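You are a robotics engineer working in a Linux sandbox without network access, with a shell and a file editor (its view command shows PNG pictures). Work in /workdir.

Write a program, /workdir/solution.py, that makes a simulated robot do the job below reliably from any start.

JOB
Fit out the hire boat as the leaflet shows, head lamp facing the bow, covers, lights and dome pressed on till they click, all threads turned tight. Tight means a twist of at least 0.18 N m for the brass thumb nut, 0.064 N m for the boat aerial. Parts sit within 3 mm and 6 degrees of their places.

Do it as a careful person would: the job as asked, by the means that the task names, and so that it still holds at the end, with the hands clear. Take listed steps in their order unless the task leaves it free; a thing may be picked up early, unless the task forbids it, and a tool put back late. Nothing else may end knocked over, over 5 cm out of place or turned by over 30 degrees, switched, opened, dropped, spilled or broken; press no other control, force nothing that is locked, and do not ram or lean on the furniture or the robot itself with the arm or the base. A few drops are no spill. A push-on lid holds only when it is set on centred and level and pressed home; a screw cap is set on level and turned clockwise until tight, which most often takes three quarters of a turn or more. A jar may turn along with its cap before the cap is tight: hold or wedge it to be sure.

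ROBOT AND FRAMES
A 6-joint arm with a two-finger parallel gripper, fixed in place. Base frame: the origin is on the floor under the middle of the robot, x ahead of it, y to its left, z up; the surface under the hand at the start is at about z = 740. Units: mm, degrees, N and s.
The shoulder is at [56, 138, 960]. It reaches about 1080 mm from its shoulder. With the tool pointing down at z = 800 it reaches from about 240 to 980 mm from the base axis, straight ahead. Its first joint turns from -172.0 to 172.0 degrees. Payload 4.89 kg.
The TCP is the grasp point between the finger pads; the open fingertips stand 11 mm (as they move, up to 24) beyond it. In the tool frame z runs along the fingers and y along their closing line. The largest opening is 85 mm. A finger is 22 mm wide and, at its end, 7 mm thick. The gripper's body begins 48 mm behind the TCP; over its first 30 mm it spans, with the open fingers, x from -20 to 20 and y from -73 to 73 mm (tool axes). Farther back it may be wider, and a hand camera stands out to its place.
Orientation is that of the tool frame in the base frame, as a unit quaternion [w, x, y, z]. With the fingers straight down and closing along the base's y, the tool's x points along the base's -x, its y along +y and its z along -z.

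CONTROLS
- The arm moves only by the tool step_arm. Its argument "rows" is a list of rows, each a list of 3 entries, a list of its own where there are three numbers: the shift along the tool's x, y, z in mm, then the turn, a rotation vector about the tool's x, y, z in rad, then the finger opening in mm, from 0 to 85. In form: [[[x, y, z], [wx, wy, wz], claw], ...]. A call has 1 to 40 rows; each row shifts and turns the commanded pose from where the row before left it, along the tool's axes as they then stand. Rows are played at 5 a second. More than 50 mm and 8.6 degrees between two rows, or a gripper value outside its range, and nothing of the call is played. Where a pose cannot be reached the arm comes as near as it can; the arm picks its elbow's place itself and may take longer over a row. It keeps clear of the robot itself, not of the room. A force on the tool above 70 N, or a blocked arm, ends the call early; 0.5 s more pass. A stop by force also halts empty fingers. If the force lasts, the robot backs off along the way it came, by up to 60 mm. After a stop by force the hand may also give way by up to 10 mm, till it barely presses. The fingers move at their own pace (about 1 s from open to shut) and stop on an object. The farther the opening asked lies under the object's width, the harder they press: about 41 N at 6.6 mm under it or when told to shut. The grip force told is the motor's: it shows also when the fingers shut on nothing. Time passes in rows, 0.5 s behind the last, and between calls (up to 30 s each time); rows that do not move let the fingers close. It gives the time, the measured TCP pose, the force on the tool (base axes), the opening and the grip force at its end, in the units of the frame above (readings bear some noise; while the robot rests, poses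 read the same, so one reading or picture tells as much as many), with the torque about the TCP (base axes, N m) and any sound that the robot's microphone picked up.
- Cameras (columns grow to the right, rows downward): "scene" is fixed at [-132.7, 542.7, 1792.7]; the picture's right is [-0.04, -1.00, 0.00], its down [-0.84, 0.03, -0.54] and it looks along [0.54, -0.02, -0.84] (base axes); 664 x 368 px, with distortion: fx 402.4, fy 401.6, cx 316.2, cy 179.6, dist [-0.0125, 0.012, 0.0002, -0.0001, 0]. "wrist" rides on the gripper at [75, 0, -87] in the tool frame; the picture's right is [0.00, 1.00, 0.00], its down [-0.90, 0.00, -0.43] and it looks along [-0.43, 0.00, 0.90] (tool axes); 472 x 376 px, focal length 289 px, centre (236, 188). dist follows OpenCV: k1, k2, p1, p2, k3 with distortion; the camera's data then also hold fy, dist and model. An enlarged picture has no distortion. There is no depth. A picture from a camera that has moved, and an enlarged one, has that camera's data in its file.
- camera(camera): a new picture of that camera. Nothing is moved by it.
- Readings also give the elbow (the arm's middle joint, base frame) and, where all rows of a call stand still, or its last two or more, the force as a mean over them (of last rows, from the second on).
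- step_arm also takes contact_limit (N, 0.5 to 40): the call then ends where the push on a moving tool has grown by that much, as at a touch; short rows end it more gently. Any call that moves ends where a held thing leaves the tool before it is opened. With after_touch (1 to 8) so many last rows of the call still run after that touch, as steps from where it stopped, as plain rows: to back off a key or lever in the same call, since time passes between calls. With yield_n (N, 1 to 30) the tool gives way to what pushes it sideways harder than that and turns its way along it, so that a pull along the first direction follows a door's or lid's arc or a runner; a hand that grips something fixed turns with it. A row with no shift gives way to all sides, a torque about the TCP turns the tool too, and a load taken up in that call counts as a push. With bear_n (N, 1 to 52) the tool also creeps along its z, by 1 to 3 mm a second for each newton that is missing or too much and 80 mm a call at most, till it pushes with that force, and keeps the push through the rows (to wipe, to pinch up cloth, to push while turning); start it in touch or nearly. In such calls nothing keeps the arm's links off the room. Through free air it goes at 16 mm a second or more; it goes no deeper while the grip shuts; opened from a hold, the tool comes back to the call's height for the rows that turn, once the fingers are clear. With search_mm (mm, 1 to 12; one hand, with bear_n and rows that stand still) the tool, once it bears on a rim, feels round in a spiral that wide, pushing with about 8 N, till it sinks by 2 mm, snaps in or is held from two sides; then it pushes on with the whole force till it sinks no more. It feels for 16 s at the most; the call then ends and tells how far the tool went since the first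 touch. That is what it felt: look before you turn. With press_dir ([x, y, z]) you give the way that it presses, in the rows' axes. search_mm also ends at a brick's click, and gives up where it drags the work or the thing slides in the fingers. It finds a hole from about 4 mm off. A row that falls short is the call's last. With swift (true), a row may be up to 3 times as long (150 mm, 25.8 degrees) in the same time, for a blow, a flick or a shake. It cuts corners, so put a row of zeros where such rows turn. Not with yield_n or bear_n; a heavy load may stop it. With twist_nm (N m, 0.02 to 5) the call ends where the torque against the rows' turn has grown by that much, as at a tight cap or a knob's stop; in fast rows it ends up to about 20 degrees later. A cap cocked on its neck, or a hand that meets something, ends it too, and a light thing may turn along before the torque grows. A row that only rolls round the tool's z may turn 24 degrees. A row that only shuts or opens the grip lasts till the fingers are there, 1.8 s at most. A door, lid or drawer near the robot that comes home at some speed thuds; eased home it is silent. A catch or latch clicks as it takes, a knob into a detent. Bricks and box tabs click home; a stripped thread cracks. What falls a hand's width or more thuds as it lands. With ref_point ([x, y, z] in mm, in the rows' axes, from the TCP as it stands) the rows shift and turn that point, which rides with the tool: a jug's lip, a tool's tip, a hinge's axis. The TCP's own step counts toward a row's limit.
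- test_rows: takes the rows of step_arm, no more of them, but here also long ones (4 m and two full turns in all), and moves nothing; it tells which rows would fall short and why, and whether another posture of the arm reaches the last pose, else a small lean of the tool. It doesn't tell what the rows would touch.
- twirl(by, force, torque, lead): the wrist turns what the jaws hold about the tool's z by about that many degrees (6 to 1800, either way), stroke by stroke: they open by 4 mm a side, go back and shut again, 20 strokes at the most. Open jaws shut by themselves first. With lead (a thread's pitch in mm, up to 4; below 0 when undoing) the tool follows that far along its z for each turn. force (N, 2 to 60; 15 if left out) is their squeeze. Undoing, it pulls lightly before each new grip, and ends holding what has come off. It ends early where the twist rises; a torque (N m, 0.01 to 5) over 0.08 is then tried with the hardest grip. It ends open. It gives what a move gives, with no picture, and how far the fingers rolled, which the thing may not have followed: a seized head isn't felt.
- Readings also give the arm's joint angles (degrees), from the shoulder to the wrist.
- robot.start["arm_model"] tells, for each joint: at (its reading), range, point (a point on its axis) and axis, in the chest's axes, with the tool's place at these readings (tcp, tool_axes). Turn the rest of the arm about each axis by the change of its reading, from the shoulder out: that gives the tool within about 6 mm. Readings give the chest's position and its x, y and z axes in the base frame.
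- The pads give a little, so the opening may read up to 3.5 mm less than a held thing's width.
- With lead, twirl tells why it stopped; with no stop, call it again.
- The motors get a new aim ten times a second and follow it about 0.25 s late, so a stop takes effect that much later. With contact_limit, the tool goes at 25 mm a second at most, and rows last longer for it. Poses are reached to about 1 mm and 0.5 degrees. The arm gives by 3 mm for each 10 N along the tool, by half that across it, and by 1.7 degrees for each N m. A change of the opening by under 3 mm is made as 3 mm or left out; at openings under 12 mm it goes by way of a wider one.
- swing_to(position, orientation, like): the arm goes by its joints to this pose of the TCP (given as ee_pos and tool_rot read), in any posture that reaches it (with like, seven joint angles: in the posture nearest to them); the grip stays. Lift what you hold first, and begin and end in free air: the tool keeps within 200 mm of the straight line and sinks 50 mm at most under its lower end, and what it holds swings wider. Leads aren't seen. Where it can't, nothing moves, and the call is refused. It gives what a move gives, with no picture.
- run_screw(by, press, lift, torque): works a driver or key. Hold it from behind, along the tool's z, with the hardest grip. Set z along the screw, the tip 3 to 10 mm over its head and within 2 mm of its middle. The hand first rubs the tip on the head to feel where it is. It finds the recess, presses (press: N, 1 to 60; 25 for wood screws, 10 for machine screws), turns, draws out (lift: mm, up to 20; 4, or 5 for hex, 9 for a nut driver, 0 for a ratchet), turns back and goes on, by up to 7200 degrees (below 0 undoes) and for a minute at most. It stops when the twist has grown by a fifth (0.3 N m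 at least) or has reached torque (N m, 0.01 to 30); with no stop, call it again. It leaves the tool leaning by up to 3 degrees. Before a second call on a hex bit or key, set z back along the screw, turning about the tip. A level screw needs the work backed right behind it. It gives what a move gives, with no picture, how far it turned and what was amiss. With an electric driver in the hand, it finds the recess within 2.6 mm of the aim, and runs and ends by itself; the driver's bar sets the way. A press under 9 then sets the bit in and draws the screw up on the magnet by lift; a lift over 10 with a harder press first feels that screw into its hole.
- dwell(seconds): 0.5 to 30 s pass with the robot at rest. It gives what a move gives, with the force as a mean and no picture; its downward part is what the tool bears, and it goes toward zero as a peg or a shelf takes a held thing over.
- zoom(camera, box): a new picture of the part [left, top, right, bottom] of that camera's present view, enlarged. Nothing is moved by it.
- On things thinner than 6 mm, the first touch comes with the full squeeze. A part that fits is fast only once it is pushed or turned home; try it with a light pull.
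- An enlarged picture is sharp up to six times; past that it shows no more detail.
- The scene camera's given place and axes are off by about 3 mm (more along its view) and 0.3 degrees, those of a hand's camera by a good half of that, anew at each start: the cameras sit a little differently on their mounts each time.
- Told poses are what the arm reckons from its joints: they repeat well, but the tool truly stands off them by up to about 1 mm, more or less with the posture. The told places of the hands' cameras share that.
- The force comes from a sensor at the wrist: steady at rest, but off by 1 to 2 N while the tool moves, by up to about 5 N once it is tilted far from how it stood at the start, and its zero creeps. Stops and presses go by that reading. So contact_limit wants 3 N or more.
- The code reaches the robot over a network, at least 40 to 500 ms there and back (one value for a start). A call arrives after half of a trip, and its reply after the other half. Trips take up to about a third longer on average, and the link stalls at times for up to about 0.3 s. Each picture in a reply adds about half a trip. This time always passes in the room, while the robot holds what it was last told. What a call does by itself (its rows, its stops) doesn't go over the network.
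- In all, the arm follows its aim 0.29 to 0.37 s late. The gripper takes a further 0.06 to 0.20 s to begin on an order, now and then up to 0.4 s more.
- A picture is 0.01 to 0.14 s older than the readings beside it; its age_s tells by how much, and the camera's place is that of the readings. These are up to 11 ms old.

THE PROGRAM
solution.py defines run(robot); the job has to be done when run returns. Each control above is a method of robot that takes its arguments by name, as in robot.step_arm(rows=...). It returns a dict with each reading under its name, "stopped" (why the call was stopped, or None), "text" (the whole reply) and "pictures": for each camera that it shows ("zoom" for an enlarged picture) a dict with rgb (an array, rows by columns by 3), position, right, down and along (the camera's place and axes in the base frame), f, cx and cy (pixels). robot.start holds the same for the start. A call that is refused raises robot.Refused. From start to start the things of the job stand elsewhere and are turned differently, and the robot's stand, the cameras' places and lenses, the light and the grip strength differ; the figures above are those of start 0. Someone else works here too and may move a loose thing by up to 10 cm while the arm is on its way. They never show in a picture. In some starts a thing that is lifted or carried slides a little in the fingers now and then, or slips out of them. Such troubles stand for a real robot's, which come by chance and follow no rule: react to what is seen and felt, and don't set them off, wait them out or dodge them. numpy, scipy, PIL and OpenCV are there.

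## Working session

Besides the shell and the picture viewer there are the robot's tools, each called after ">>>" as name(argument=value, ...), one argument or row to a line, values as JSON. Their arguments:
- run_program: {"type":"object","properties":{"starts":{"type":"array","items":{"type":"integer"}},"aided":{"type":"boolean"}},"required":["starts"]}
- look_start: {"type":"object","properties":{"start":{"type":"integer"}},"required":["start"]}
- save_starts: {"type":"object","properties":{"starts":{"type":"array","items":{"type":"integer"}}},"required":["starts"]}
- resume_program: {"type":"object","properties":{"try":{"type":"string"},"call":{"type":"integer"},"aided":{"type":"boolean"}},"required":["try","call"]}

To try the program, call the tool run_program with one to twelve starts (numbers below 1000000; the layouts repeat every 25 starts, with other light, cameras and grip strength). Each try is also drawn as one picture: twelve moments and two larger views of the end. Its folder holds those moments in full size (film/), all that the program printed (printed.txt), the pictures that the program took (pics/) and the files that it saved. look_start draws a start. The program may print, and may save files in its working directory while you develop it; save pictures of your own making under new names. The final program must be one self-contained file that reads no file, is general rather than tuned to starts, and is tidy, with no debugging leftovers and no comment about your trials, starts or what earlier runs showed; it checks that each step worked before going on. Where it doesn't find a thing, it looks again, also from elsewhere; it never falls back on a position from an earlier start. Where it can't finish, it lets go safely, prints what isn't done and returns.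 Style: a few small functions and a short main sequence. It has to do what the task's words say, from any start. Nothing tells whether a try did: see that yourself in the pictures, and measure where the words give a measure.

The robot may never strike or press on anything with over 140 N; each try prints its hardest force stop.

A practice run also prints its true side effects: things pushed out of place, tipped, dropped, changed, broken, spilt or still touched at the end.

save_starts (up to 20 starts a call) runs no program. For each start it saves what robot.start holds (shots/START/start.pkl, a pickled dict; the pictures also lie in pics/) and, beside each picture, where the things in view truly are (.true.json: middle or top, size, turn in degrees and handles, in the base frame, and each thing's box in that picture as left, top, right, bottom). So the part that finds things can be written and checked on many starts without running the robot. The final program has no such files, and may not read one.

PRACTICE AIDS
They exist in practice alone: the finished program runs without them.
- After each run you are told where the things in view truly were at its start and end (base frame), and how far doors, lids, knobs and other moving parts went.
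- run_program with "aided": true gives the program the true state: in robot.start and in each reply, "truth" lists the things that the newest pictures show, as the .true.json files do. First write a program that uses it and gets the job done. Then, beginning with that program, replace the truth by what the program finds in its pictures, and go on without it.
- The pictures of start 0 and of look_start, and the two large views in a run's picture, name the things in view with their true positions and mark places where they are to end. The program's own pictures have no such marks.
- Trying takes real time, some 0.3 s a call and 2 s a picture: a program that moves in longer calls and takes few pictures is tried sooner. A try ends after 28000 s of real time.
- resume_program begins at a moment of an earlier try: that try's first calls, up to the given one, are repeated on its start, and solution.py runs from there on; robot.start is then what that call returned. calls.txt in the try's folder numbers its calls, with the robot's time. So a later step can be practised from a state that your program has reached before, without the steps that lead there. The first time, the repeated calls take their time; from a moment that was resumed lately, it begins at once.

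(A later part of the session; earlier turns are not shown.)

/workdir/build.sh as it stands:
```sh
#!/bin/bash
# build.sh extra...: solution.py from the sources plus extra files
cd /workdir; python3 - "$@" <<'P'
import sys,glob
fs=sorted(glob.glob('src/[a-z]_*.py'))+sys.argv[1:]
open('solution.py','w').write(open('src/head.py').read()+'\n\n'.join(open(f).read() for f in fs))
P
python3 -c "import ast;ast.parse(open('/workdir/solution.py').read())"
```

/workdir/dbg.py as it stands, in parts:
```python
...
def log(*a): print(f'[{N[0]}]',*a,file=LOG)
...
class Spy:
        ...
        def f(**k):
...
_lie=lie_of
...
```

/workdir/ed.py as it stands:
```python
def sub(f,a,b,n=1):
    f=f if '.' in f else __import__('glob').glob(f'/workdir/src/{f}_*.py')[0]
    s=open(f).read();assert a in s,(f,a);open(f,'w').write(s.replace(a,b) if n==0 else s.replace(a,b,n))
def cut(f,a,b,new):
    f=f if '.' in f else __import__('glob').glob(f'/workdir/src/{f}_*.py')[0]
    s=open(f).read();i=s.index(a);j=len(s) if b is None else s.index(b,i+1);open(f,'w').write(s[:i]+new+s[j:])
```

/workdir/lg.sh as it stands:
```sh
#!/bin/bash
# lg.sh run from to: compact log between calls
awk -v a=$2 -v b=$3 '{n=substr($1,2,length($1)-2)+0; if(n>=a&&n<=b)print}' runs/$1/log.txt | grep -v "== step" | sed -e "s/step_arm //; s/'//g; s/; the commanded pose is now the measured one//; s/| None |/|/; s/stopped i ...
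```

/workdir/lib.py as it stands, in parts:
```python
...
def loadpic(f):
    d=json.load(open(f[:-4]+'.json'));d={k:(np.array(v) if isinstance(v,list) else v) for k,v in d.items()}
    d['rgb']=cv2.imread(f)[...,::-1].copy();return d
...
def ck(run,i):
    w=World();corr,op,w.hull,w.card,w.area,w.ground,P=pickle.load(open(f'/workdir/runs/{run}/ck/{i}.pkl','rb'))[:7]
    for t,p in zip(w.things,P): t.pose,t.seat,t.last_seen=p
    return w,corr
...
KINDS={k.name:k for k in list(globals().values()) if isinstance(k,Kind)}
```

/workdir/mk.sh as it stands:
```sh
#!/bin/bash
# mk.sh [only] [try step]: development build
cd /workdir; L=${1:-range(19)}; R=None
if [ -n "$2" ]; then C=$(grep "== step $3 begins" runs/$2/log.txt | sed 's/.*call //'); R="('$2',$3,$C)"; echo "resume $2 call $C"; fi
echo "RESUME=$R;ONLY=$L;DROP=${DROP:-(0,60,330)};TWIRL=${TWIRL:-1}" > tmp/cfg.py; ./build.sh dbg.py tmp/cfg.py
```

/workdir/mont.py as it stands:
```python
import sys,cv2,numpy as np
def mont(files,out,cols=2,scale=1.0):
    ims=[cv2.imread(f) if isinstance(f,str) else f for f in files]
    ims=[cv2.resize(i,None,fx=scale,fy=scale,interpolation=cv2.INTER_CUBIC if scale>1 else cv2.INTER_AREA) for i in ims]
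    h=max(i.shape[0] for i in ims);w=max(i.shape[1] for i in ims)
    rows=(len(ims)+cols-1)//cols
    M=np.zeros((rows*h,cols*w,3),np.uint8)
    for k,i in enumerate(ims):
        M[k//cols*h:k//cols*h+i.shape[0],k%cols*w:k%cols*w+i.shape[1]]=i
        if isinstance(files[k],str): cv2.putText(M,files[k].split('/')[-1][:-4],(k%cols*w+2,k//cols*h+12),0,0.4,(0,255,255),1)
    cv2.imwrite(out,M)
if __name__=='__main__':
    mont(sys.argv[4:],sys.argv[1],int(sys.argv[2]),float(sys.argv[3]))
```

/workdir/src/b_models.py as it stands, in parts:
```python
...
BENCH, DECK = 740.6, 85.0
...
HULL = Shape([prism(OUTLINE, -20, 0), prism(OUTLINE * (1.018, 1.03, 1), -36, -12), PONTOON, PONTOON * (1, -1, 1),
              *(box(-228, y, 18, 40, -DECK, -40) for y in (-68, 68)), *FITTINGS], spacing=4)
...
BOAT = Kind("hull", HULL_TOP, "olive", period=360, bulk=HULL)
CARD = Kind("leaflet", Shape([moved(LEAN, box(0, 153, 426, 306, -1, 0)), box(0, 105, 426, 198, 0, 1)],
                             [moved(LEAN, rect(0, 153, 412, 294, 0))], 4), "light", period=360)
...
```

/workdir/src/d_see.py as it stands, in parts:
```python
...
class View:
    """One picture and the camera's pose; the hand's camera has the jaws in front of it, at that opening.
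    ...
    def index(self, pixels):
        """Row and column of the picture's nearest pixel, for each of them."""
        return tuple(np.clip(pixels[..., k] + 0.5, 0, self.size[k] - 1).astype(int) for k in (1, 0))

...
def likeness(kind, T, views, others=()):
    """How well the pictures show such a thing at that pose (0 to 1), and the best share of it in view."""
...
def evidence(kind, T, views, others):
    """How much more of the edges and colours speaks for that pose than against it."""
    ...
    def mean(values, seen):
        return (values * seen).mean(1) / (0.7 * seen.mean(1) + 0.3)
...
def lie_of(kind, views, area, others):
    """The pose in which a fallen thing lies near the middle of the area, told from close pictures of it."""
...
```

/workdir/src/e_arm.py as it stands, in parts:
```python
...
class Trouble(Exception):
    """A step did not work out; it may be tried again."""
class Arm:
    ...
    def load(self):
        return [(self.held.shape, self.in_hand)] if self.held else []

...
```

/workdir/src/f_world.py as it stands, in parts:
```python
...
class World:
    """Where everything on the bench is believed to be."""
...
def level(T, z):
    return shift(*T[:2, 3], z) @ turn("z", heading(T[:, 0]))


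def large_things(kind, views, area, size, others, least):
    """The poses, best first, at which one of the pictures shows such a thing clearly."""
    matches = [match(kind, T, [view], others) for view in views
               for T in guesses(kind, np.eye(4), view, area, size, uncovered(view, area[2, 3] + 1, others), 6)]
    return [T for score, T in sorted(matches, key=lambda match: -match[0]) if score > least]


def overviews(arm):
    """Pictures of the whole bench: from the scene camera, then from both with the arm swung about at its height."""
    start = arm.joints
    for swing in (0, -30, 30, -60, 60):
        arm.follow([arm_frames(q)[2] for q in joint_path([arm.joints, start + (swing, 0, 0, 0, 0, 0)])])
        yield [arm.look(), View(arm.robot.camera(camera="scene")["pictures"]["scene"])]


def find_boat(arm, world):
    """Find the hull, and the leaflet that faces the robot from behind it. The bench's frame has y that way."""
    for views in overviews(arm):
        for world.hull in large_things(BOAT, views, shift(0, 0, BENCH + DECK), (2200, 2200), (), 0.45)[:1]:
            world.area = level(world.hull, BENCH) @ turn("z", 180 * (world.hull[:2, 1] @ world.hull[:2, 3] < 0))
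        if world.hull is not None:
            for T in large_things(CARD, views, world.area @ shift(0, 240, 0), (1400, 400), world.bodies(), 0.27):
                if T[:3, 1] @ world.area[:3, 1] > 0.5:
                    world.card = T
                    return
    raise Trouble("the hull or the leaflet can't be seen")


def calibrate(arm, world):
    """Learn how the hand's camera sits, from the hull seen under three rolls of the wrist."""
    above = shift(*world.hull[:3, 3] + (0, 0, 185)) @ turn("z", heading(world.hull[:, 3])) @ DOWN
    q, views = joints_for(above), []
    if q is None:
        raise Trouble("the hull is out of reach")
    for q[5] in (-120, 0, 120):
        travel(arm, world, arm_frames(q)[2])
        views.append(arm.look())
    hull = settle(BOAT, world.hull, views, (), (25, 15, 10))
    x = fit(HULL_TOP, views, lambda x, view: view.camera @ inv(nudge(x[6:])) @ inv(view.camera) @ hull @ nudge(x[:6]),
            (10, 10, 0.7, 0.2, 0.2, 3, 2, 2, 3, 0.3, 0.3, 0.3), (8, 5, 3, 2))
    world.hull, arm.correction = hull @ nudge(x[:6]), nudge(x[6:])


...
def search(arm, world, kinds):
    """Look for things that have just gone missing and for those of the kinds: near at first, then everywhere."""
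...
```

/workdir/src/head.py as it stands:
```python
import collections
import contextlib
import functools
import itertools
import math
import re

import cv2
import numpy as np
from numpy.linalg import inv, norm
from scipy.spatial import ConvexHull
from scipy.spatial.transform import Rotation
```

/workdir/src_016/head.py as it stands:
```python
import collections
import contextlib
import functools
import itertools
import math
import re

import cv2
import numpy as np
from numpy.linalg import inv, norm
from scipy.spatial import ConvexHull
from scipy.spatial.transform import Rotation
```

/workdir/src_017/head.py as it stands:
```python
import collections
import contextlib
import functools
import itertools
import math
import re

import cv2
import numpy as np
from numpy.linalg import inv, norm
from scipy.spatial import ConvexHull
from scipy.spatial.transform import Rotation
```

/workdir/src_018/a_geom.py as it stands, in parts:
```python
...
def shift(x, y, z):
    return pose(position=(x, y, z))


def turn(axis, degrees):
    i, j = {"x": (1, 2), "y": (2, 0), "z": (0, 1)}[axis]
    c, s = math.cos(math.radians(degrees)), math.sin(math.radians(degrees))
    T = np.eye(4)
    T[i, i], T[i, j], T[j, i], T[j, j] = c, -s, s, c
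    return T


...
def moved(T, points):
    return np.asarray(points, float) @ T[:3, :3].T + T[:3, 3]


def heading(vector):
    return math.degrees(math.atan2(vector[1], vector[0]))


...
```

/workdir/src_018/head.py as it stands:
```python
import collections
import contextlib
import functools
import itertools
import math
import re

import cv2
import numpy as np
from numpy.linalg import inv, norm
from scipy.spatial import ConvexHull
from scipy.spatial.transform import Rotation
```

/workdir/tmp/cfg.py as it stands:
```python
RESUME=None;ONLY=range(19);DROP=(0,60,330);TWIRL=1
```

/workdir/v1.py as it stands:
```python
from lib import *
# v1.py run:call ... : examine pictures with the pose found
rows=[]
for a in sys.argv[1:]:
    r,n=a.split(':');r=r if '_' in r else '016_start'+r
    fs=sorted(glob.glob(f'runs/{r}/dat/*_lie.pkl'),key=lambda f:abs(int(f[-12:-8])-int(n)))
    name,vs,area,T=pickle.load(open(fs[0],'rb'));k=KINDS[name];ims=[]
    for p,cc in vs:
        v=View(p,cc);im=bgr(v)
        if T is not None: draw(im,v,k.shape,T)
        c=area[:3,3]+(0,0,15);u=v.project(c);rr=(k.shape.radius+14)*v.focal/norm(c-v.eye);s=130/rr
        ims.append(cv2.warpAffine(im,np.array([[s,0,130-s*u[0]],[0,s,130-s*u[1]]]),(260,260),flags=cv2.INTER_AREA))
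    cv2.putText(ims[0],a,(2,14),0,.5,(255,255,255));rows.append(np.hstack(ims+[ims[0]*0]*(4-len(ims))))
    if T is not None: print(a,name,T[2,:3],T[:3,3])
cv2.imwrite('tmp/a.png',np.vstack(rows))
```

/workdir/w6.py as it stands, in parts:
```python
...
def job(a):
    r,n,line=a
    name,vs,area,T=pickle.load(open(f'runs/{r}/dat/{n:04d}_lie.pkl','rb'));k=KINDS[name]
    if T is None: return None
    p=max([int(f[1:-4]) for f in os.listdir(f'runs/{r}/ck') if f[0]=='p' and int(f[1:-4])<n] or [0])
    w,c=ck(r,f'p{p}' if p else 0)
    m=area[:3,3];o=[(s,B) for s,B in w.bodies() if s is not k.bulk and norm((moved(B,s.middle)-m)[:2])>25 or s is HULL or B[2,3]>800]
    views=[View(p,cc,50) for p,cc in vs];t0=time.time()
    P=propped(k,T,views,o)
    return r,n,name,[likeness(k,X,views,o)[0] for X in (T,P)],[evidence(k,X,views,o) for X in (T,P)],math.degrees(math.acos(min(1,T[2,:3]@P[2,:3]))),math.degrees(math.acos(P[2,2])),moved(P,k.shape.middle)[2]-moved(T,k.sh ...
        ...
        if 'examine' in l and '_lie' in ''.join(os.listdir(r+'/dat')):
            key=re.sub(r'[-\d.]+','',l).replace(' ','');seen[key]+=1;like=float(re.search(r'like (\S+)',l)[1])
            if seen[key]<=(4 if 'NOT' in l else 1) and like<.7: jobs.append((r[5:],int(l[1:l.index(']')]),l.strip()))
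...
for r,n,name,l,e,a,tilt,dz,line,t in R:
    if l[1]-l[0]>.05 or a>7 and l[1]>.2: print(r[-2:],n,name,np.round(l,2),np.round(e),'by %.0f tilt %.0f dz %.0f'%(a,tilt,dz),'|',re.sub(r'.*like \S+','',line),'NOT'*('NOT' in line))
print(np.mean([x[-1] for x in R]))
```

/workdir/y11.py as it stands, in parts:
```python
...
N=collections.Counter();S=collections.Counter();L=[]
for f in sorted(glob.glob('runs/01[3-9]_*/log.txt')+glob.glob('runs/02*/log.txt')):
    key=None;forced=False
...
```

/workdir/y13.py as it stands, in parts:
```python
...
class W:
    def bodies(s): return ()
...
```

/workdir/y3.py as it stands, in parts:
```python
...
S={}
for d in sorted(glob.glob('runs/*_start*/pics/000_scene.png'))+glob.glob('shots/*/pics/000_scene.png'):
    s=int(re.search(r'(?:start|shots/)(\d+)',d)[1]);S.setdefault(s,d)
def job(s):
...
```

```bash
cd /workdir && cat > y14.py <<'P'
from lib import *
import multiprocessing as mp
def job(a):
    r,n,line=a
    name,vs,area,T=pickle.load(open(f'runs/{r}/dat/{n:04d}_lie.pkl','rb'));k=KINDS[name]
    p=max([int(f[1:-4]) for f in os.listdir(f'runs/{r}/ck') if f[0]=='p' and int(f[1:-4])<n] or [0])
    w,c=ck(r,f'p{p}' if p else 0)
    m=area[:3,3];o=[(s,B) for s,B in w.bodies() if s is not k.bulk and norm((moved(B,s.middle)-m)[:2])>25 or s is HULL or B[2,3]>800]
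    views=[View(p,cc,50) for p,cc in vs];t0=time.time()
    P=lie_of(k,views,area,o);t=time.time()-t0
    tl=lambda X:-1 if X is None else round(math.degrees(math.acos(np.clip(X[2,2],-1,1))))
    return r,n,name,[0 if X is None else likeness(k,X,views,o)[0] for X in (T,P)],tl(T),tl(P),line,t
jobs=[]
for r in sorted(glob.glob('runs/'+sys.argv[1])):
    seen=collections.Counter()
    for l in open(r+'/log.txt'):
        if 'examine' in l and '_lie' in ''.join(os.listdir(r+'/dat')):
            key=re.sub(r'[-\d.]+','',l).replace(' ','');seen[key]+=1;like=float(re.search(r'like (\S+)',l)[1])
            if seen[key]<=(2 if 'NOT' in l else 1) and .1<like<.62: jobs.append((r[5:],int(l[1:l.index(']')]),l.strip()))
print(len(jobs))
R=[x for x in mp.Pool(2).map(job,jobs,1) if x]
for r,n,name,l,a,b,line,t in R:
    if abs(a-b)>4 and max(l)>.2 or (l[0]>.3)!=(l[1]>.3): print(r,n,name,np.round(l,2),a,'->',b,'|',re.sub(r'.*like \S+','',line),'NOT'*('NOT' in line))
print(np.mean([x[-1] for x in R]),np.max([x[-1] for x in R]))
P
timeout 570 python3 y14.py '01[678]*'
```

```text
88
016_start28 793 head lamp [0.61 0.62] 90 -> 0 |  
018_start79 840 red light [0.21 0.17] 37 -> 21 |  true d171 tilt0 NOT
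018_start83 708 green light [0.35 0.78] 13 -> 141 |  
5.004796204241839 16.018702745437622
```

```bash
cd /workdir && python3 v1.py 016_start28:793; ./lg.sh 016_start28 760 900 | grep -v -e "hull \[" | head -20; cat > y15.py <<'P'
from lib import *
r,n='016_start28',793
name,vs,area,T=pickle.load(open(f'runs/{r}/dat/{n:04d}_lie.pkl','rb'));k=KINDS[name]
views=[View(p,cc,50) for p,cc in vs]
_p=propped
def propped2(kind,flats,views,others):
    for F in flats: print(F[2,:3].round(1),round(evidence(kind,F,views,others)),round(likeness(kind,F,views,others)[0],2))
    return _p(kind,flats,views,others)
import lib;lib.propped=propped2
lie_of(k,views,area,());print(evidence(k,T,views,()))
P
python3 y15.py
```

```text
016_start28:793 head lamp [-1.  0.  0.] [863.6  367.06 755.7 ]
[760] {cl: 5} dz=22.0 F [0.5, -0.7, 1.9] w 2.8 | row 6: CONTACT | 
[761] {bear_n: 10, search_mm: 3.5} dz=-2.5 F [-1.3, 0.4, 1.5] w 2.8 | row 5: SANK | went: [1.4, 1.0, -24.1]
[762] {bear_n: 1} dz=-2.3 F [0.1, 0.6, 0.7] w 2.8 | 
[763] {cl: 5} dz=-2.2 F [0.1, 0.3, 0.6] w 2.8 | 
[768] head lamp up at [916. 342. 740.] mount tilt 15 w 42 cost 0.0 skew 0 clock 1316.1 real 1971
[779] lamp kept 0.95
[780] gauge* [ 0.1 0. -0.2 0. 0. -0. ] sup 0.94 w 42.0
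[780] FORCED DROP after 198
[781] {} F [0.9, -0.6, -0.1] w 72.0 | heard: thud
[793] examine head lamp x off 1 n3 like 0.61 
[793] searched 12 calls; missing []
[793] head lamp x at [864. 367. 756.] haul tilt 90 w 42 cost 2.0 skew 0 clock 1357.2 real 2028
[804] gauge [-0.2 0.2 1.3 0. 0. -0. ] sup 0.93 w 42.0
[804] lamp kept 0.09
[805] gauge* [ 0. 0. 0.1 -0. -0. 0. ] sup 0.91 w 42.0
[810] {cl: 3} F [0.2, -0.3, 0.8] w 42.0 | row 9: CONTACT | 
[825] examine head lamp x off 1 n4 like 0.71 vouched
[825] head lamp x at [674. 173. 756.] right tilt 60 w 42 cost 6.0 skew 0 clock 1419.4 real 2113
[836] gauge [ 0.1 0.1 1. 0. 0. -0. ] sup 0.93 w 42.0
[836] lamp kept 0.02
[-1.  0.  0.] 329 0.61
[0. 0. 1.] 345 0.62
[-1.  0.  0.] 328 0.61
[0. 1. 0.] 9 0.22
[ 0.  0. -1.] 316 0.56
[1. 0. 0.] 132 0.38
[ 0. -1.  0.] 23 0.22
327.8050752748482
```

View /workdir/tmp/a.png

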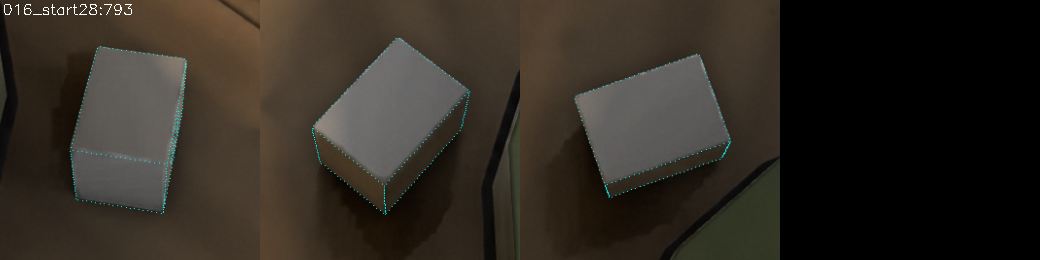

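```bash
cd /workdir && python3 - <<'P'
from ed import *
cut('f','def find_boat','def calibrate','''def find_boat(arm, world):
    """Find the hull, and the leaflet that faces the robot from behind it; the bench's frame has y that way."""
    for views in overviews(arm):
        for hull in large_things(BOAT, views, shift(0, 0, BENCH + DECK), (2200, 2200), (), 0.45)[:1]:
            world.hull, world.area = hull, level(hull, BENCH) @ turn("z", 180 * (hull[:2, 1] @ hull[:2, 3] < 0))
            for card in large_things(CARD, views, world.area @ shift(0, 240, 0), (1400, 400), world.bodies(), 0.27):
                if card[:3, 1] @ world.area[:3, 1] > 0.5:
                    world.card = card
                    return
    raise Trouble("the hull or the leaflet can't be seen")


''')
P
cat > y16.py <<'P'
from lib import *
import lib,multiprocessing as mp
S={}
for d in sorted(glob.glob('runs/*_start*/pics/000_scene.png'))+glob.glob('shots/*/pics/000_scene.png'):
    s=int(re.search(r'(?:start|shots/)(\d+)',d)[1]);S.setdefault(s,d)
def job(s):
    views=[View(loadpic(S[s].replace('scene','wrist')),np.eye(4),85),View(loadpic(S[s]))]
    lib.overviews=lambda a:[views];w=World()
    try: find_boat(None,w)
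    except Trouble: return s,'NONE'
    D=inv(w.area)@w.card;return s,'%d:(%.0f,%.0f,%.0f)'%(s,*D[:2,3],heading(D[:,0]))
R=mp.Pool(2).map(job,sorted(S))
for k in range(12): print(' '.join(o for s,o in R if s%25==k))
P
python3 y16.py
```

```text
0:(193,207,-1) 25:(183,201,-1) 50:(187,197,-0) 75:(181,200,-1)
1:(195,235,3) 26:(197,233,4) 51:(199,236,5) 76:(195,224,4)
2:(288,194,0) 27:(293,196,1) 52:(292,196,1) 77:(291,195,1)
3:(354,206,3) 28:(360,206,3) 53:(354,208,3) 78:(353,207,3)
4:(220,244,2) 29:(214,243,1) 54:(218,249,2) 79:(215,251,2)
5:(190,239,-6) 30:(194,240,-5) 55:(184,255,-4) 80:(193,240,-5)
6:(290,246,1) 31:(292,253,-1) 56:(296,252,1) 81:(295,263,1)
7:(229,182,4) 32:(228,178,4) 57:(230,177,4) 82:(229,175,3)
8:(302,146,-3) 58:(301,147,-2) 83:(299,151,-1)
9:(158,263,-6) 59:(158,263,-7) 84:(156,261,-7)
10:(219,197,-15) 60:(223,199,-15) 85:(220,199,-17)
11:(193,238,-6) 61:(187,220,-4) 86:(194,239,-4)
```

```bash
cd /workdir && rm -rf src_019; cp -r src src_019; ./mk.sh
```

```text
(no output)
```

>>> run_program(
  starts=[75,79,83,85,101,102,103,105,106,107,109,111],
  aided=true,
)

```text
start 75: the program ran to its end; ended at 1740 s after 898 calls; force stops 0; side effects: none; picture: runs/019_start75/film.png
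truly, at the start (base frame, mm): hire boat hull middle [562.0, 421.0, 827.0], turned -45.0 degrees; boat power pack middle [947.0, 165.0, 763.0], turned -36.0 degrees; boat power pack middle [760.0, 71.0, 763.0], turned 134.0 degrees; radio receiver middle [764.0, 451.0, 760.0], turned -1.0 degrees; speed controller middle [635.0, 578.0, 760.0], turned 18.0 degrees; drive motor middle [111.0, 576.0, 764.0], turned -166.0 degrees; drive motor middle [176.0, 705.0, 764.0], turned -124.0 degrees; bait hopper middle [224.0, 852.0, 767.0], turned -40.0 degrees; bait hopper middle [512.0, 781.0, 767.0], turned 165.0 degrees; boat cowl middle [338.0, 388.0, 761.0], turned 133.0 degrees; boat handle middle [559.0, 154.0, 761.0], turned 144.0 degrees; motor cover middle [393.0, 710.0, 760.0], turned 7.0 degrees; motor cover middle [254.0, 601.0, 760.0], turned -36.0 degrees; brass thumb nut middle [809.0, 139.0, 748.0], turned 103.0 degrees; brass thumb nut middle [714.0, 156.0, 748.0], turned 20.0 degrees; red side light middle [949.0, 252.0, 751.0], turned -23.0 degrees
truly, at the end (base frame, mm): hire boat hull middle [560.0, 420.0, 827.0], turned -46.0 degrees; bait hopper middle [490.0, 395.0, 827.0], turned -46.0 degrees; bait hopper middle [589.0, 489.0, 827.0], turned -46.0 degrees; boat cowl middle [542.0, 439.0, 846.0], turned -46.0 degrees; boat handle middle [538.0, 441.0, 879.0], turned 134.0 degrees; motor cover middle [388.0, 501.0, 845.0], turned -101.0 degrees; motor cover middle [486.0, 596.0, 845.0], turned 38.0 degrees; brass thumb nut middle [480.0, 503.0, 908.0], turned 165.0 degrees; brass thumb nut middle [598.0, 381.0, 908.0], turned -101.0 degrees; red side light middle [674.0, 406.0, 839.0], turned -14.0 degrees; green side light middle [571.0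, 306.0, 840.0], turned 180.0 degrees; head lamp middle [684.0, 292.0, 840.0], turned -46.0 degrees; boat aerial middle [416.0, 570.0, 903.0], turned -63.0 degrees; positioning dome middle [451.0, 532.0, 869.0], turned 73.0 degrees

start 79: the program ran to its end; ended at 1695 s after 824 calls; force stops 0; side effects: none; picture: runs/019_start79/film.png
truly, at the start (base frame, mm): hire boat hull middle [627.0, 268.0, 827.0], turned -47.0 degrees; boat power pack middle [975.0, -108.0, 763.0], turned 140.0 degrees; boat power pack middle [880.0, 106.0, 763.0], turned 52.0 degrees; radio receiver middle [809.0, -128.0, 760.0], turned -88.0 degrees; speed controller middle [533.0, 118.0, 760.0], turned -52.0 degrees; drive motor middle [378.0, 453.0, 764.0], turned 7.0 degrees; drive motor middle [142.0, 540.0, 764.0], turned 2.0 degrees; bait hopper middle [474.0, 554.0, 767.0], turned 26.0 degrees; bait hopper middle [351.0, 661.0, 767.0], turned 141.0 degrees; boat cowl middle [399.0, 248.0, 761.0], turned 141.0 degrees; boat handle middle [645.0, 14.0, 761.0], turned -43.0 degrees; motor cover middle [190.0, 467.0, 760.0], turned 0.0 degrees; motor cover middle [308.0, 484.0, 760.0], turned 176.0 degrees; brass thumb nut middle [822.0, -17.0, 748.0], turned 97.0 degrees; brass thumb nut middle [939.0, 15.0, 748.0], turned 42.0 degrees; red side light middle [809.0, 46.0, 751.0], turned 44.0 degrees
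truly, at the end (base frame, mm): hire boat hull middle [621.0, 265.0, 827.0], turned -47.0 degrees; bait hopper middle [652.0, 334.0, 827.0], turned -47.0 degrees; bait hopper middle [552.0, 240.0, 827.0], turned 133.0 degrees; boat cowl middle [604.0, 283.0, 846.0], turned -47.0 degrees; boat handle middle [601.0, 287.0, 879.0], turned 133.0 degrees; motor cover middle [450.0, 349.0, 845.0], turned -17.0 degrees; motor cover middle [550.0, 442.0, 845.0], turned -156.0 degrees; brass thumb nut middle [543.0, 349.0, 908.0], turned 127.0 degrees; brass thumb nut middle [659.0, 225.0, 908.0], turned -77.0 degrees; red side light middle [735.0, 248.0, 840.0], turned -122.0 degrees; green side light middle [630.0, 150.0, 839.0], turned 151.0 degrees; head lamp middle [743.0, 135.0, 840.0], turned -47.0 degrees; boat aerial middle [480.0, 418.0, 903.0], turned -37.0 degrees; positioning dome middle [516.0, 379.0, 869.0], turned -107.0 degrees
cowl: the fingers met something

start 83: the program ran to its end; ended at 2451 s after 1030 calls; force stops 0; side effects: none; picture: runs/019_start83/film.png
truly, at the start (base frame, mm): hire boat hull middle [693.0, 424.0, 827.0], turned -43.0 degrees; boat power pack middle [804.0, -23.0, 763.0], turned 65.0 degrees; boat power pack middle [955.0, 267.0, 763.0], turned 126.0 degrees; radio receiver middle [1046.0, 162.0, 760.0], turned -108.0 degrees; speed controller middle [863.0, 165.0, 760.0], turned -177.0 degrees; drive motor middle [295.0, 635.0, 764.0], turned -119.0 degrees; drive motor middle [261.0, 780.0, 764.0], turned 168.0 degrees; bait hopper middle [549.0, 744.0, 767.0], turned -19.0 degrees; bait hopper middle [406.0, 709.0, 767.0], turned 155.0 degrees; boat cowl middle [549.0, 339.0, 761.0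], turned -45.0 degrees; boat handle middle [644.0, 133.0, 761.0], turned -40.0 degrees; motor cover middle [247.0, 577.0, 760.0], turned 31.0 degrees; motor cover middle [457.0, 583.0, 760.0], turned -143.0 degrees; brass thumb nut middle [893.0, 16.0, 748.0], turned 160.0 degrees; brass thumb nut middle [915.0, 107.0, 748.0], turned 40.0 degrees; red side light middle [758.0, 148.0, 751.0], turned -159.0 degrees
truly, at the end (base frame, mm): hire boat hull middle [688.0, 423.0, 827.0], turned -42.0 degrees; bait hopper middle [619.0, 393.0, 827.0], turned 138.0 degrees; bait hopper middle [713.0, 494.0, 827.0], turned -42.0 degrees; boat cowl middle [668.0, 440.0, 846.0], turned -43.0 degrees; boat handle middle [666.0, 442.0, 879.0], turned -43.0 degrees; motor cover middle [510.0, 493.0, 845.0], turned 34.0 degrees; motor cover middle [602.0, 593.0, 845.0], turned -80.0 degrees; brass thumb nut middle [728.0, 385.0, 908.0], turned -36.0 degrees; brass thumb nut middle [603.0, 500.0, 908.0], turned 122.0 degrees; red side light middle [803.0, 415.0, 840.0], turned 3.0 degrees; green side light middle [705.0, 309.0, 840.0], turned 68.0 degrees; head lamp middle [819.0, 302.0, 840.0], turned -42.0 degrees; boat aerial middle [534.0, 563.0, 903.0], turned -15.0 degrees; positioning dome middle [573.0, 528.0, 869.0], turned 120.0 degrees
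speed controller: it slipped out of the fingers
radio receiver: it slipped out of the fingers
thumb nut: it slipped out of the fingers
green light: it slipped out of the fingers
dome: it slipped out of the fingers

start 85: the program ran to its end; ended at 2033 s after 969 calls; force stops 0; side effects: none; picture: runs/019_start85/film.png
truly, at the start (base frame, mm): hire boat hull middle [658.0, 410.0, 827.0], turned -41.0 degrees; boat power pack middle [880.0, -58.0, 763.0], turned -35.0 degrees; boat power pack middle [965.0, -33.0, 763.0], turned -147.0 degrees; radio receiver middle [945.0, 132.0, 760.0], turned 178.0 degrees; speed controller middle [828.0, 26.0, 760.0], turned 151.0 degrees; drive motor middle [460.0, 798.0, 764.0], turned 8.0 degrees; drive motor middle [608.0, 742.0, 764.0], turned 77.0 degrees; bait hopper middle [506.0, 686.0, 767.0], turned 25.0 degrees; bait hopper middle [346.0, 778.0, 767.0], turned -47.0 degrees; boat cowl middle [315.0, 434.0, 761.0], turned 137.0 degrees; boat handle middle [560.0, 273.0, 761.0], turned 126.0 degrees; motor cover middle [297.0, 620.0, 760.0], turned -15.0 degrees; motor cover middle [191.0, 696.0, 760.0], turned -29.0 degrees; brass thumb nut middle [938.0, 51.0, 748.0], turned -104.0 degrees; brass thumb nut middle [747.0, 119.0, 748.0], turned 167.0 degrees; red side light middle [902.0, 260.0, 751.0], turned -41.0 degrees
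truly, at the end (base frame, mm): hire boat hull middle [657.0, 408.0, 827.0], turned -40.0 degrees; bait hopper middle [679.0, 481.0, 827.0], turned 140.0 degrees; bait hopper middle [590.0, 374.0, 827.0], turned -40.0 degrees; boat cowl middle [638.0, 425.0, 846.0], turned -40.0 degrees; boat handle middle [635.0, 427.0, 879.0], turned 140.0 degrees; motor cover middle [477.0, 471.0, 845.0], turned -24.0 degrees; motor cover middle [565.0, 575.0, 845.0], turned 6.0 degrees; brass thumb nut middle [569.0, 482.0, 908.0], turned -83.0 degrees; brass thumb nut middle [699.0, 373.0, 908.0], turned 56.0 degrees; red side light middle [773.0, 405.0, 840.0], turned 52.0 degrees; green side light middle [680.0, 295.0, 839.0], turned 57.0 degrees; head lamp middle [793.0, 293.0, 840.0], turned -40.0 degrees; boat aerial middle [498.0, 542.0, 903.0], turned -46.0 degrees; positioning dome middle [539.0, 508.0, 869.0], turned -137.0 degrees
drive motor: it slipped out of the fingers
hopper: it slipped out of the fingers
hopper: it slipped out of the fingers
green light: the fingers did not close on it

start 101: the program ran to its end; ended at 1970 s after 900 calls; force stops 0; side effects: none; picture: runs/019_start101/film.png
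truly, at the start (base frame, mm): hire boat hull middle [591.0, 383.0, 827.0], turned -43.0 degrees; boat power pack middle [773.0, 84.0, 763.0], turned 77.0 degrees; boat power pack middle [869.0, -65.0, 763.0], turned 166.0 degrees; radio receiver middle [1059.0, 233.0, 760.0], turned 101.0 degrees; speed controller middle [841.0, 168.0, 760.0], turned 150.0 degrees; drive motor middle [546.0, 638.0, 764.0], turned 161.0 degrees; drive motor middle [164.0, 690.0, 764.0], turned 28.0 degrees; bait hopper middle [374.0, 595.0, 767.0], turned -135.0 degrees; bait hopper middle [416.0, 812.0, 767.0], turned 148.0 degrees; boat cowl middle [373.0, 367.0, 761.0], turned -43.0 degrees; boat handle middle [551.0, 156.0, 761.0], turned -17.0 degrees; motor cover middle [111.0, 612.0, 760.0], turned -10.0 degrees; motor cover middle [216.0, 595.0, 760.0], turned 125.0 degrees; brass thumb nut middle [925.0, 240.0, 748.0], turned 123.0 degrees; brass thumb nut middle [877.0, 127.0, 748.0], turned 134.0 degrees; red side light middle [768.0, 463.0, 751.0], turned -57.0 degrees
truly, at the end (base frame, mm): hire boat hull middle [588.0, 382.0, 827.0], turned -43.0 degrees; bait hopper middle [519.0, 352.0, 827.0], turned -43.0 degrees; bait hopper middle [614.0, 453.0, 827.0], turned -43.0 degrees; boat cowl middle [569.0, 398.0, 846.0], turned -43.0 degrees; boat handle middle [566.0, 401.0, 879.0], turned -43.0 degrees; motor cover middle [412.0, 455.0, 845.0], turned -38.0 degrees; motor cover middle [505.0, 554.0, 845.0], turned 172.0 degrees; brass thumb nut middle [628.0, 344.0, 908.0], turned 5.0 degrees; brass thumb nut middle [504.0, 461.0, 908.0], turned 44.0 degrees; red side light middle [703.0, 373.0, 840.0], turned 95.0 degrees; green side light middle [604.0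, 268.0, 840.0], turned 169.0 degrees; head lamp middle [718.0, 260.0, 840.0], turned -43.0 degrees; boat aerial middle [437.0, 525.0, 903.0], turned -51.0 degrees; positioning dome middle [474.0, 487.0, 869.0], turned 74.0 degrees
green light: something isn't where it was seen

start 102: the program ran to its end; ended at 2624 s after 1193 calls; force stops 0; side effects: none; picture: runs/019_start102/film.png
truly, at the start (base frame, mm): hire boat hull middle [544.0, 479.0, 827.0], turned -46.0 degrees; boat power pack middle [795.0, 326.0, 763.0], turned 179.0 degrees; boat power pack middle [928.0, 82.0, 763.0], turned -79.0 degrees; radio receiver middle [679.0, 166.0, 760.0], turned 40.0 degrees; speed controller middle [848.0, 197.0, 760.0], turned 146.0 degrees; drive motor middle [662.0, 577.0, 764.0], turned -25.0 degrees; drive motor middle [136.0, 689.0, 764.0], turned 143.0 degrees; bait hopper middle [473.0, 806.0, 767.0], turned 52.0 degrees; bait hopper middle [344.0, 719.0, 767.0], turned 55.0 degrees; boat cowl middle [338.0, 409.0, 761.0], turned -59.0 degrees; boat handle middle [560.0, 181.0, 761.0], turned -55.0 degrees; motor cover middle [107.0, 757.0, 760.0], turned -28.0 degrees; motor cover middle [219.0, 805.0, 760.0], turned -71.0 degrees; brass thumb nut middle [870.0, 253.0, 748.0], turned -127.0 degrees; brass thumb nut middle [667.0, 43.0, 748.0], turned -52.0 degrees; red side light middle [758.0, 61.0, 751.0], turned -12.0 degrees
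truly, at the end (base frame, mm): hire boat hull middle [539.0, 475.0, 827.0], turned -47.0 degrees; bait hopper middle [570.0, 544.0, 827.0], turned 133.0 degrees; bait hopper middle [468.0, 449.0, 827.0], turned -47.0 degrees; boat cowl middle [524.0, 494.0, 846.0], turned -47.0 degrees; boat handle middle [519.0, 497.0, 879.0], turned 133.0 degrees; motor cover middle [368.0, 558.0, 845.0], turned -56.0 degrees; motor cover middle [467.0, 651.0, 845.0], turned -13.0 degrees; brass thumb nut middle [577.0, 435.0, 908.0], turned 110.0 degrees; brass thumb nut middle [461.0, 559.0, 908.0], turned 24.0 degrees; red side light middle [653.0, 458.0, 840.0], turned 6.0 degrees; green side light middle [548.0, 360.0, 840.0], turned -1.0 degrees; head lamp middle [661.0, 345.0, 840.0], turned -47.0 degrees; boat aerial middle [397.0, 627.0, 903.0], turned -146.0 degrees; positioning dome middle [435.0, 589.0, 869.0], turned 40.0 degrees
power pack: it slipped out of the fingers
power pack: it slipped out of the fingers
drive motor: the fingers did not close on it
green light: the fingers did not close on it
green light: it slipped out of the fingers
dome: it slipped out of the fingers

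start 103: the program ran to its end; ended at 1782 s after 870 calls; force stops 0; side effects: none; picture: runs/019_start103/film.png
truly, at the start (base frame, mm): hire boat hull middle [631.0, 431.0, 827.0], turned -46.0 degrees; boat power pack middle [845.0, 205.0, 763.0], turned 61.0 degrees; boat power pack middle [1119.0, 145.0, 763.0], turned -92.0 degrees; radio receiver middle [936.0, 240.0, 760.0], turned 152.0 degrees; speed controller middle [720.0, 99.0, 760.0], turned 52.0 degrees; drive motor middle [438.0, 416.0, 764.0], turned -106.0 degrees; drive motor middle [291.0, 707.0, 764.0], turned -99.0 degrees; bait hopper middle [413.0, 653.0, 767.0], turned -23.0 degrees; bait hopper middle [575.0, 844.0, 767.0], turned -3.0 degrees; boat cowl middle [399.0, 357.0, 761.0], turned -46.0 degrees; boat handle middle [611.0, 200.0, 761.0], turned 161.0 degrees; motor cover middle [500.0, 703.0, 760.0], turned 82.0 degrees; motor cover middle [310.0, 602.0, 760.0], turned 12.0 degrees; brass thumb nut middle [830.0, 36.0, 748.0], turned -108.0 degrees; brass thumb nut middle [888.0, 276.0, 748.0], turned -62.0 degrees; red side light middle [519.0, 336.0, 751.0], turned -12.0 degrees
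truly, at the end (base frame, mm): hire boat hull middle [630.0, 429.0, 827.0], turned -44.0 degrees; bait hopper middle [657.0, 499.0, 827.0], turned -45.0 degrees; bait hopper middle [560.0, 401.0, 827.0], turned 136.0 degrees; boat cowl middle [612.0, 446.0, 846.0], turned -45.0 degrees; boat handle middle [609.0, 448.0, 879.0], turned -44.0 degrees; motor cover middle [455.0, 505.0, 845.0], turned -10.0 degrees; motor cover middle [550.0, 602.0, 845.0], turned 87.0 degrees; brass thumb nut middle [669.0, 390.0, 908.0], turned 161.0 degrees; brass thumb nut middle [547.0, 509.0, 908.0], turned -1.0 degrees; red side light middle [744.0, 417.0, 840.0], turned 15.0 degrees; green side light middle [644.0, 314.0, 840.0], turned 150.0 degrees; head lamp middle [757.0, 304.0, 840.0], turned -45.0 degrees; boat aerial middle [481.0, 574.0, 903.0], turned -3.0 degrees; positioning dome middle [519.0, 537.0, 869.0], turned 24.0 degrees

start 105: the program ran to its end; ended at 2103 s after 958 calls; force stops 0; side effects: none; picture: runs/019_start105/film.png
truly, at the start (base frame, mm): hire boat hull middle [669.0, 324.0, 827.0], turned -45.0 degrees; boat power pack middle [1057.0, -17.0, 763.0], turned -162.0 degrees; boat power pack middle [868.0, -21.0, 763.0], turned -176.0 degrees; radio receiver middle [836.0, 129.0, 760.0], turned -139.0 degrees; speed controller middle [830.0, -128.0, 760.0], turned -162.0 degrees; drive motor middle [439.0, 728.0, 764.0], turned 180.0 degrees; drive motor middle [506.0, 541.0, 764.0], turned 153.0 degrees; bait hopper middle [224.0, 534.0, 767.0], turned 26.0 degrees; bait hopper middle [600.0, 674.0, 767.0], turned 33.0 degrees; boat cowl middle [477.0, 299.0, 761.0], turned -46.0 degrees; boat handle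 middle [638.0, 85.0, 761.0], turned -31.0 degrees; motor cover middle [419.0, 492.0, 760.0], turned -128.0 degrees; motor cover middle [338.0, 578.0, 760.0], turned -52.0 degrees; brass thumb nut middle [929.0, 291.0, 748.0], turned 107.0 degrees; brass thumb nut middle [907.0, 53.0, 748.0], turned -23.0 degrees; red side light middle [924.0, -183.0, 751.0], turned -76.0 degrees
truly, at the end (base frame, mm): hire boat hull middle [670.0, 322.0, 827.0], turned -46.0 degrees; bait hopper middle [599.0, 297.0, 827.0], turned 134.0 degrees; bait hopper middle [698.0, 392.0, 827.0], turned 134.0 degrees; boat cowl middle [652.0, 342.0, 846.0], turned -45.0 degrees; boat handle middle [649.0, 345.0, 879.0], turned -46.0 degrees; motor cover middle [497.0, 403.0, 845.0], turned -114.0 degrees; motor cover middle [595.0, 498.0, 845.0], turned -7.0 degrees; brass thumb nut middle [590.0, 405.0, 908.0], turned -17.0 degrees; brass thumb nut middle [708.0, 283.0, 908.0], turned -140.0 degrees; red side light middle [784.0, 308.0, 839.0], turned -1.0 degrees; green side light middle [681.0, 208.0, 839.0], turned -175.0 degrees; head lamp middle [794.0, 195.0, 840.0], turned -46.0 degrees; boat aerial middle [525.0, 472.0, 903.0], turned -43.0 degrees; positioning dome middle [561.0, 434.0, 869.0], turned 100.0 degrees
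power pack: something isn't where it was seen
head lamp: something isn't where it was seen

start 106: the program ran to its end; ended at 2261 s after 947 calls; force stops 0; side effects: none; picture: runs/019_start106/film.png
truly, at the start (base frame, mm): hire boat hull middle [371.0, -443.0, 827.0], turned -137.0 degrees; boat power pack middle [275.0, -762.0, 763.0], turned -48.0 degrees; boat power pack middle [57.0, -909.0, 763.0], turned -21.0 degrees; radio receiver middle [121.0, -623.0, 760.0], turned 76.0 degrees; speed controller middle [363.0, -727.0, 760.0], turned 26.0 degrees; drive motor middle [540.0, -554.0, 764.0], turned -117.0 degrees; drive motor middle [705.0, -30.0, 764.0], turned 45.0 degrees; bait hopper middle [696.0, -157.0, 767.0], turned -126.0 degrees; bait hopper middle [847.0, -353.0, 767.0], turned 95.0 degrees; boat cowl middle [334.0, -235.0, 761.0], turned -131.0 degrees; boat handle middle [138.0, -415.0, 761.0], turned -122.0 degrees; motor cover middle [679.0, -475.0, 760.0], turned -97.0 degrees; motor cover middle [557.0, -49.0, 760.0], turned -118.0 degrees; brass thumb nut middle [66.0, -669.0, 748.0], turned -60.0 degrees; brass thumb nut middle [38.0, -616.0, 748.0], turned 110.0 degrees; red side light middle [169.0, -768.0, 751.0], turned -54.0 degrees
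truly, at the end (base frame, mm): hire boat hull middle [369.0, -440.0, 827.0], turned -138.0 degrees; bait hopper middle [438.0, -470.0, 827.0], turned 42.0 degrees; bait hopper middle [345.0, -369.0, 827.0], turned 42.0 degrees; boat cowl middle [388.0, -424.0, 846.0], turned -138.0 degrees; boat handle middle [391.0, -419.0, 879.0], turned 42.0 degrees; motor cover middle [546.0, -370.0, 845.0], turned -10.0 degrees; motor cover middle [455.0, -269.0, 845.0], turned 134.0 degrees; brass thumb nut middle [454.0, -362.0, 908.0], turned -97.0 degrees; brass thumb nut middle [328.0, -477.0, 908.0], turned 6.0 degrees; red side light middle [351.0, -553.0, 840.0], turned 135.0 degrees; green side light middle [254.0, -447.0, 840.0], turned 46.0 degrees; head lamp middle [237.0, -559.0, 840.0], turned -138.0 degrees; boat aerial middle [523.0, -299.0, 903.0], turned -158.0 degrees; positioning dome middle [484.0, -336.0, 869.0], turned -33.0 degrees
cowl: the hull isn't where it was seen
hopper: it slipped out of the fingers

start 107: the program ran to its end; ended at 1993 s after 878 calls; force stops 0; side effects: none; picture: runs/019_start107/film.png
truly, at the start (base frame, mm): hire boat hull middle [540.0, 488.0, 827.0], turned 134.0 degrees; boat power pack middle [888.0, 137.0, 763.0], turned -141.0 degrees; boat power pack middle [652.0, 74.0, 763.0], turned -156.0 degrees; radio receiver middle [701.0, 223.0, 760.0], turned -176.0 degrees; speed controller middle [837.0, 349.0, 760.0], turned -37.0 degrees; drive motor middle [535.0, 865.0, 764.0], turned 116.0 degrees; drive motor middle [221.0, 875.0, 764.0], turned -161.0 degrees; bait hopper middle [320.0, 686.0, 767.0], turned 53.0 degrees; bait hopper middle [278.0, 778.0, 767.0], turned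 50.0 degrees; boat cowl middle [291.0, 426.0, 761.0], turned -53.0 degrees; boat handle middle [548.0, 234.0, 761.0], turned -40.0 degrees; motor cover middle [146.0, 796.0, 760.0], turned -175.0 degrees; motor cover middle [128.0, 606.0, 760.0], turned -111.0 degrees; brass thumb nut middle [782.0, 300.0, 748.0], turned 42.0 degrees; brass thumb nut middle [439.0, 264.0, 748.0], turned -141.0 degrees; red side light middle [779.0, -43.0, 751.0], turned -42.0 degrees
truly, at the end (base frame, mm): hire boat hull middle [532.0, 487.0, 827.0], turned 132.0 degrees; bait hopper middle [502.0, 419.0, 827.0], turned 132.0 degrees; bait hopper middle [603.0, 511.0, 827.0], turned -48.0 degrees; boat cowl middle [550.0, 469.0, 846.0], turned 132.0 degrees; boat handle middle [553.0, 465.0, 879.0], turned -47.0 degrees; motor cover middle [702.0, 401.0, 845.0], turned 46.0 degrees; motor cover middle [601.0, 310.0, 845.0], turned -172.0 degrees; brass thumb nut middle [495.0, 528.0, 908.0], turned 144.0 degrees; brass thumb nut middle [609.0, 402.0, 908.0], turned -99.0 degrees; red side light middle [419.0, 506.0, 840.0], turned 153.0 degrees; green side light middle [525.0, 602.0, 840.0], turned 71.0 degrees; head lamp middle [412.0, 619.0, 840.0], turned 132.0 degrees; boat aerial middle [672.0, 333.0, 903.0], turned 13.0 degrees; positioning dome middle [638.0, 373.0, 869.0], turned 42.0 degrees; leaflet middle [896.0, 519.0, 873.0], turned -42.0 degrees
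motor cover: the fingers did not close on it
red light: something isn't where it was seen

start 109: the program ran to its end; ended at 2049 s after 946 calls; force stops 0; side effects: none; picture: runs/019_start109/film.png
truly, at the start (base frame, mm): hire boat hull middle [586.0, 451.0, 827.0], turned -46.0 degrees; boat power pack middle [789.0, 255.0, 763.0], turned 56.0 degrees; boat power pack middle [1028.0, 275.0, 763.0], turned -59.0 degrees; radio receiver middle [691.0, 76.0, 760.0], turned -92.0 degrees; speed controller middle [850.0, 340.0, 760.0], turned 176.0 degrees; drive motor middle [623.0, 708.0, 764.0], turned 90.0 degrees; drive motor middle [374.0, 813.0, 764.0], turned 145.0 degrees; bait hopper middle [415.0, 717.0, 767.0], turned 69.0 degrees; bait hopper middle [273.0, 845.0, 767.0], turned -92.0 degrees; boat cowl middle [380.0, 424.0, 761.0], turned 137.0 degrees; boat handle middle [594.0, 207.0, 761.0], turned -43.0 degrees; motor cover middle [143.0, 696.0, 760.0], turned -16.0 degrees; motor cover middle [277.0, 625.0, 760.0], turned 35.0 degrees; brass thumb nut middle [805.0, 104.0, 748.0], turned 124.0 degrees; brass thumb nut middle [946.0, 48.0, 748.0], turned -146.0 degrees; red side light middle [688.0, 185.0, 751.0], turned -119.0 degrees
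truly, at the end (base frame, mm): hire boat hull middle [585.0, 450.0, 827.0], turned -46.0 degrees; bait hopper middle [614.0, 520.0, 827.0], turned -46.0 degrees; bait hopper middle [516.0, 424.0, 827.0], turned -46.0 degrees; boat cowl middle [568.0, 468.0, 846.0], turned -46.0 degrees; boat handle middle [565.0, 470.0, 879.0], turned 134.0 degrees; motor cover middle [511.0, 625.0, 845.0], turned -107.0 degrees; motor cover middle [413.0, 531.0, 845.0], turned -72.0 degrees; brass thumb nut middle [624.0, 410.0, 908.0], turned 17.0 degrees; brass thumb nut middle [506.0, 533.0, 908.0], turned -74.0 degrees; green side light middle [596.0, 335.0, 840.0], turned -170.0 degrees; head lamp middle [709.0, 322.0, 840.0], turned -46.0 degrees; boat aerial middle [441.0, 600.0, 903.0], turned 157.0 degrees; positioning dome middle [478.0, 561.0, 869.0], turned 91.0 degrees
motor cover: the fingers did not close on it
head lamp: something isn't where it was seen
green light: the fingers did not close on it
red light: something isn't where it was seen

start 111: the program ran to its end; ended at 1960 s after 870 calls; force stops 0; side effects: none; picture: runs/019_start111/film.png
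truly, at the start (base frame, mm): hire boat hull middle [564.0, 430.0, 827.0], turned -45.0 degrees; boat power pack middle [1093.0, 263.0, 763.0], turned -27.0 degrees; boat power pack middle [813.0, 100.0, 763.0], turned -163.0 degrees; radio receiver middle [710.0, 167.0, 760.0], turned 41.0 degrees; speed controller middle [658.0, 20.0, 760.0], turned -74.0 degrees; drive motor middle [339.0, 855.0, 764.0], turned -124.0 degrees; drive motor middle [225.0, 809.0, 764.0], turned -172.0 degrees; bait hopper middle [408.0, 736.0, 767.0], turned 142.0 degrees; bait hopper middle [314.0, 669.0, 767.0], turned -50.0 degrees; boat cowl middle [379.0, 388.0, 761.0], turned -44.0 degrees; boat handle middle [609.0, 170.0, 761.0], turned -41.0 degrees; motor cover middle [156.0, 687.0, 760.0], turned -124.0 degrees; motor cover middle [109.0, 630.0, 760.0], turned -60.0 degrees; brass thumb nut middle [884.0, 186.0, 748.0], turned -68.0 degrees; brass thumb nut middle [795.0, -93.0, 748.0], turned -91.0 degrees; red side light middle [734.0, 31.0, 751.0], turned -44.0 degrees
truly, at the end (base frame, mm): hire boat hull middle [561.0, 425.0, 827.0], turned -45.0 degrees; bait hopper middle [492.0, 398.0, 827.0], turned -45.0 degrees; bait hopper middle [588.0, 496.0, 827.0], turned 135.0 degrees; boat cowl middle [543.0, 443.0, 846.0], turned -45.0 degrees; boat handle middle [541.0, 446.0, 879.0], turned -45.0 degrees; motor cover middle [483.0, 599.0, 845.0], turned -78.0 degrees; motor cover middle [387.0, 503.0, 845.0], turned -90.0 degrees; brass thumb nut middle [480.0, 507.0, 908.0], turned 4.0 degrees; brass thumb nut middle [600.0, 386.0, 908.0], turned -176.0 degrees; red side light middle [676.0, 413.0, 840.0], turned -30.0 degrees; green side light middle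 [574.0, 311.0, 840.0], turned 38.0 degrees; head lamp middle [687.0, 299.0, 840.0], turned -45.0 degrees; boat aerial middle [414.0, 572.0, 903.0], turned -47.0 degrees; positioning dome middle [451.0, 535.0, 869.0], turned -35.0 degrees
```

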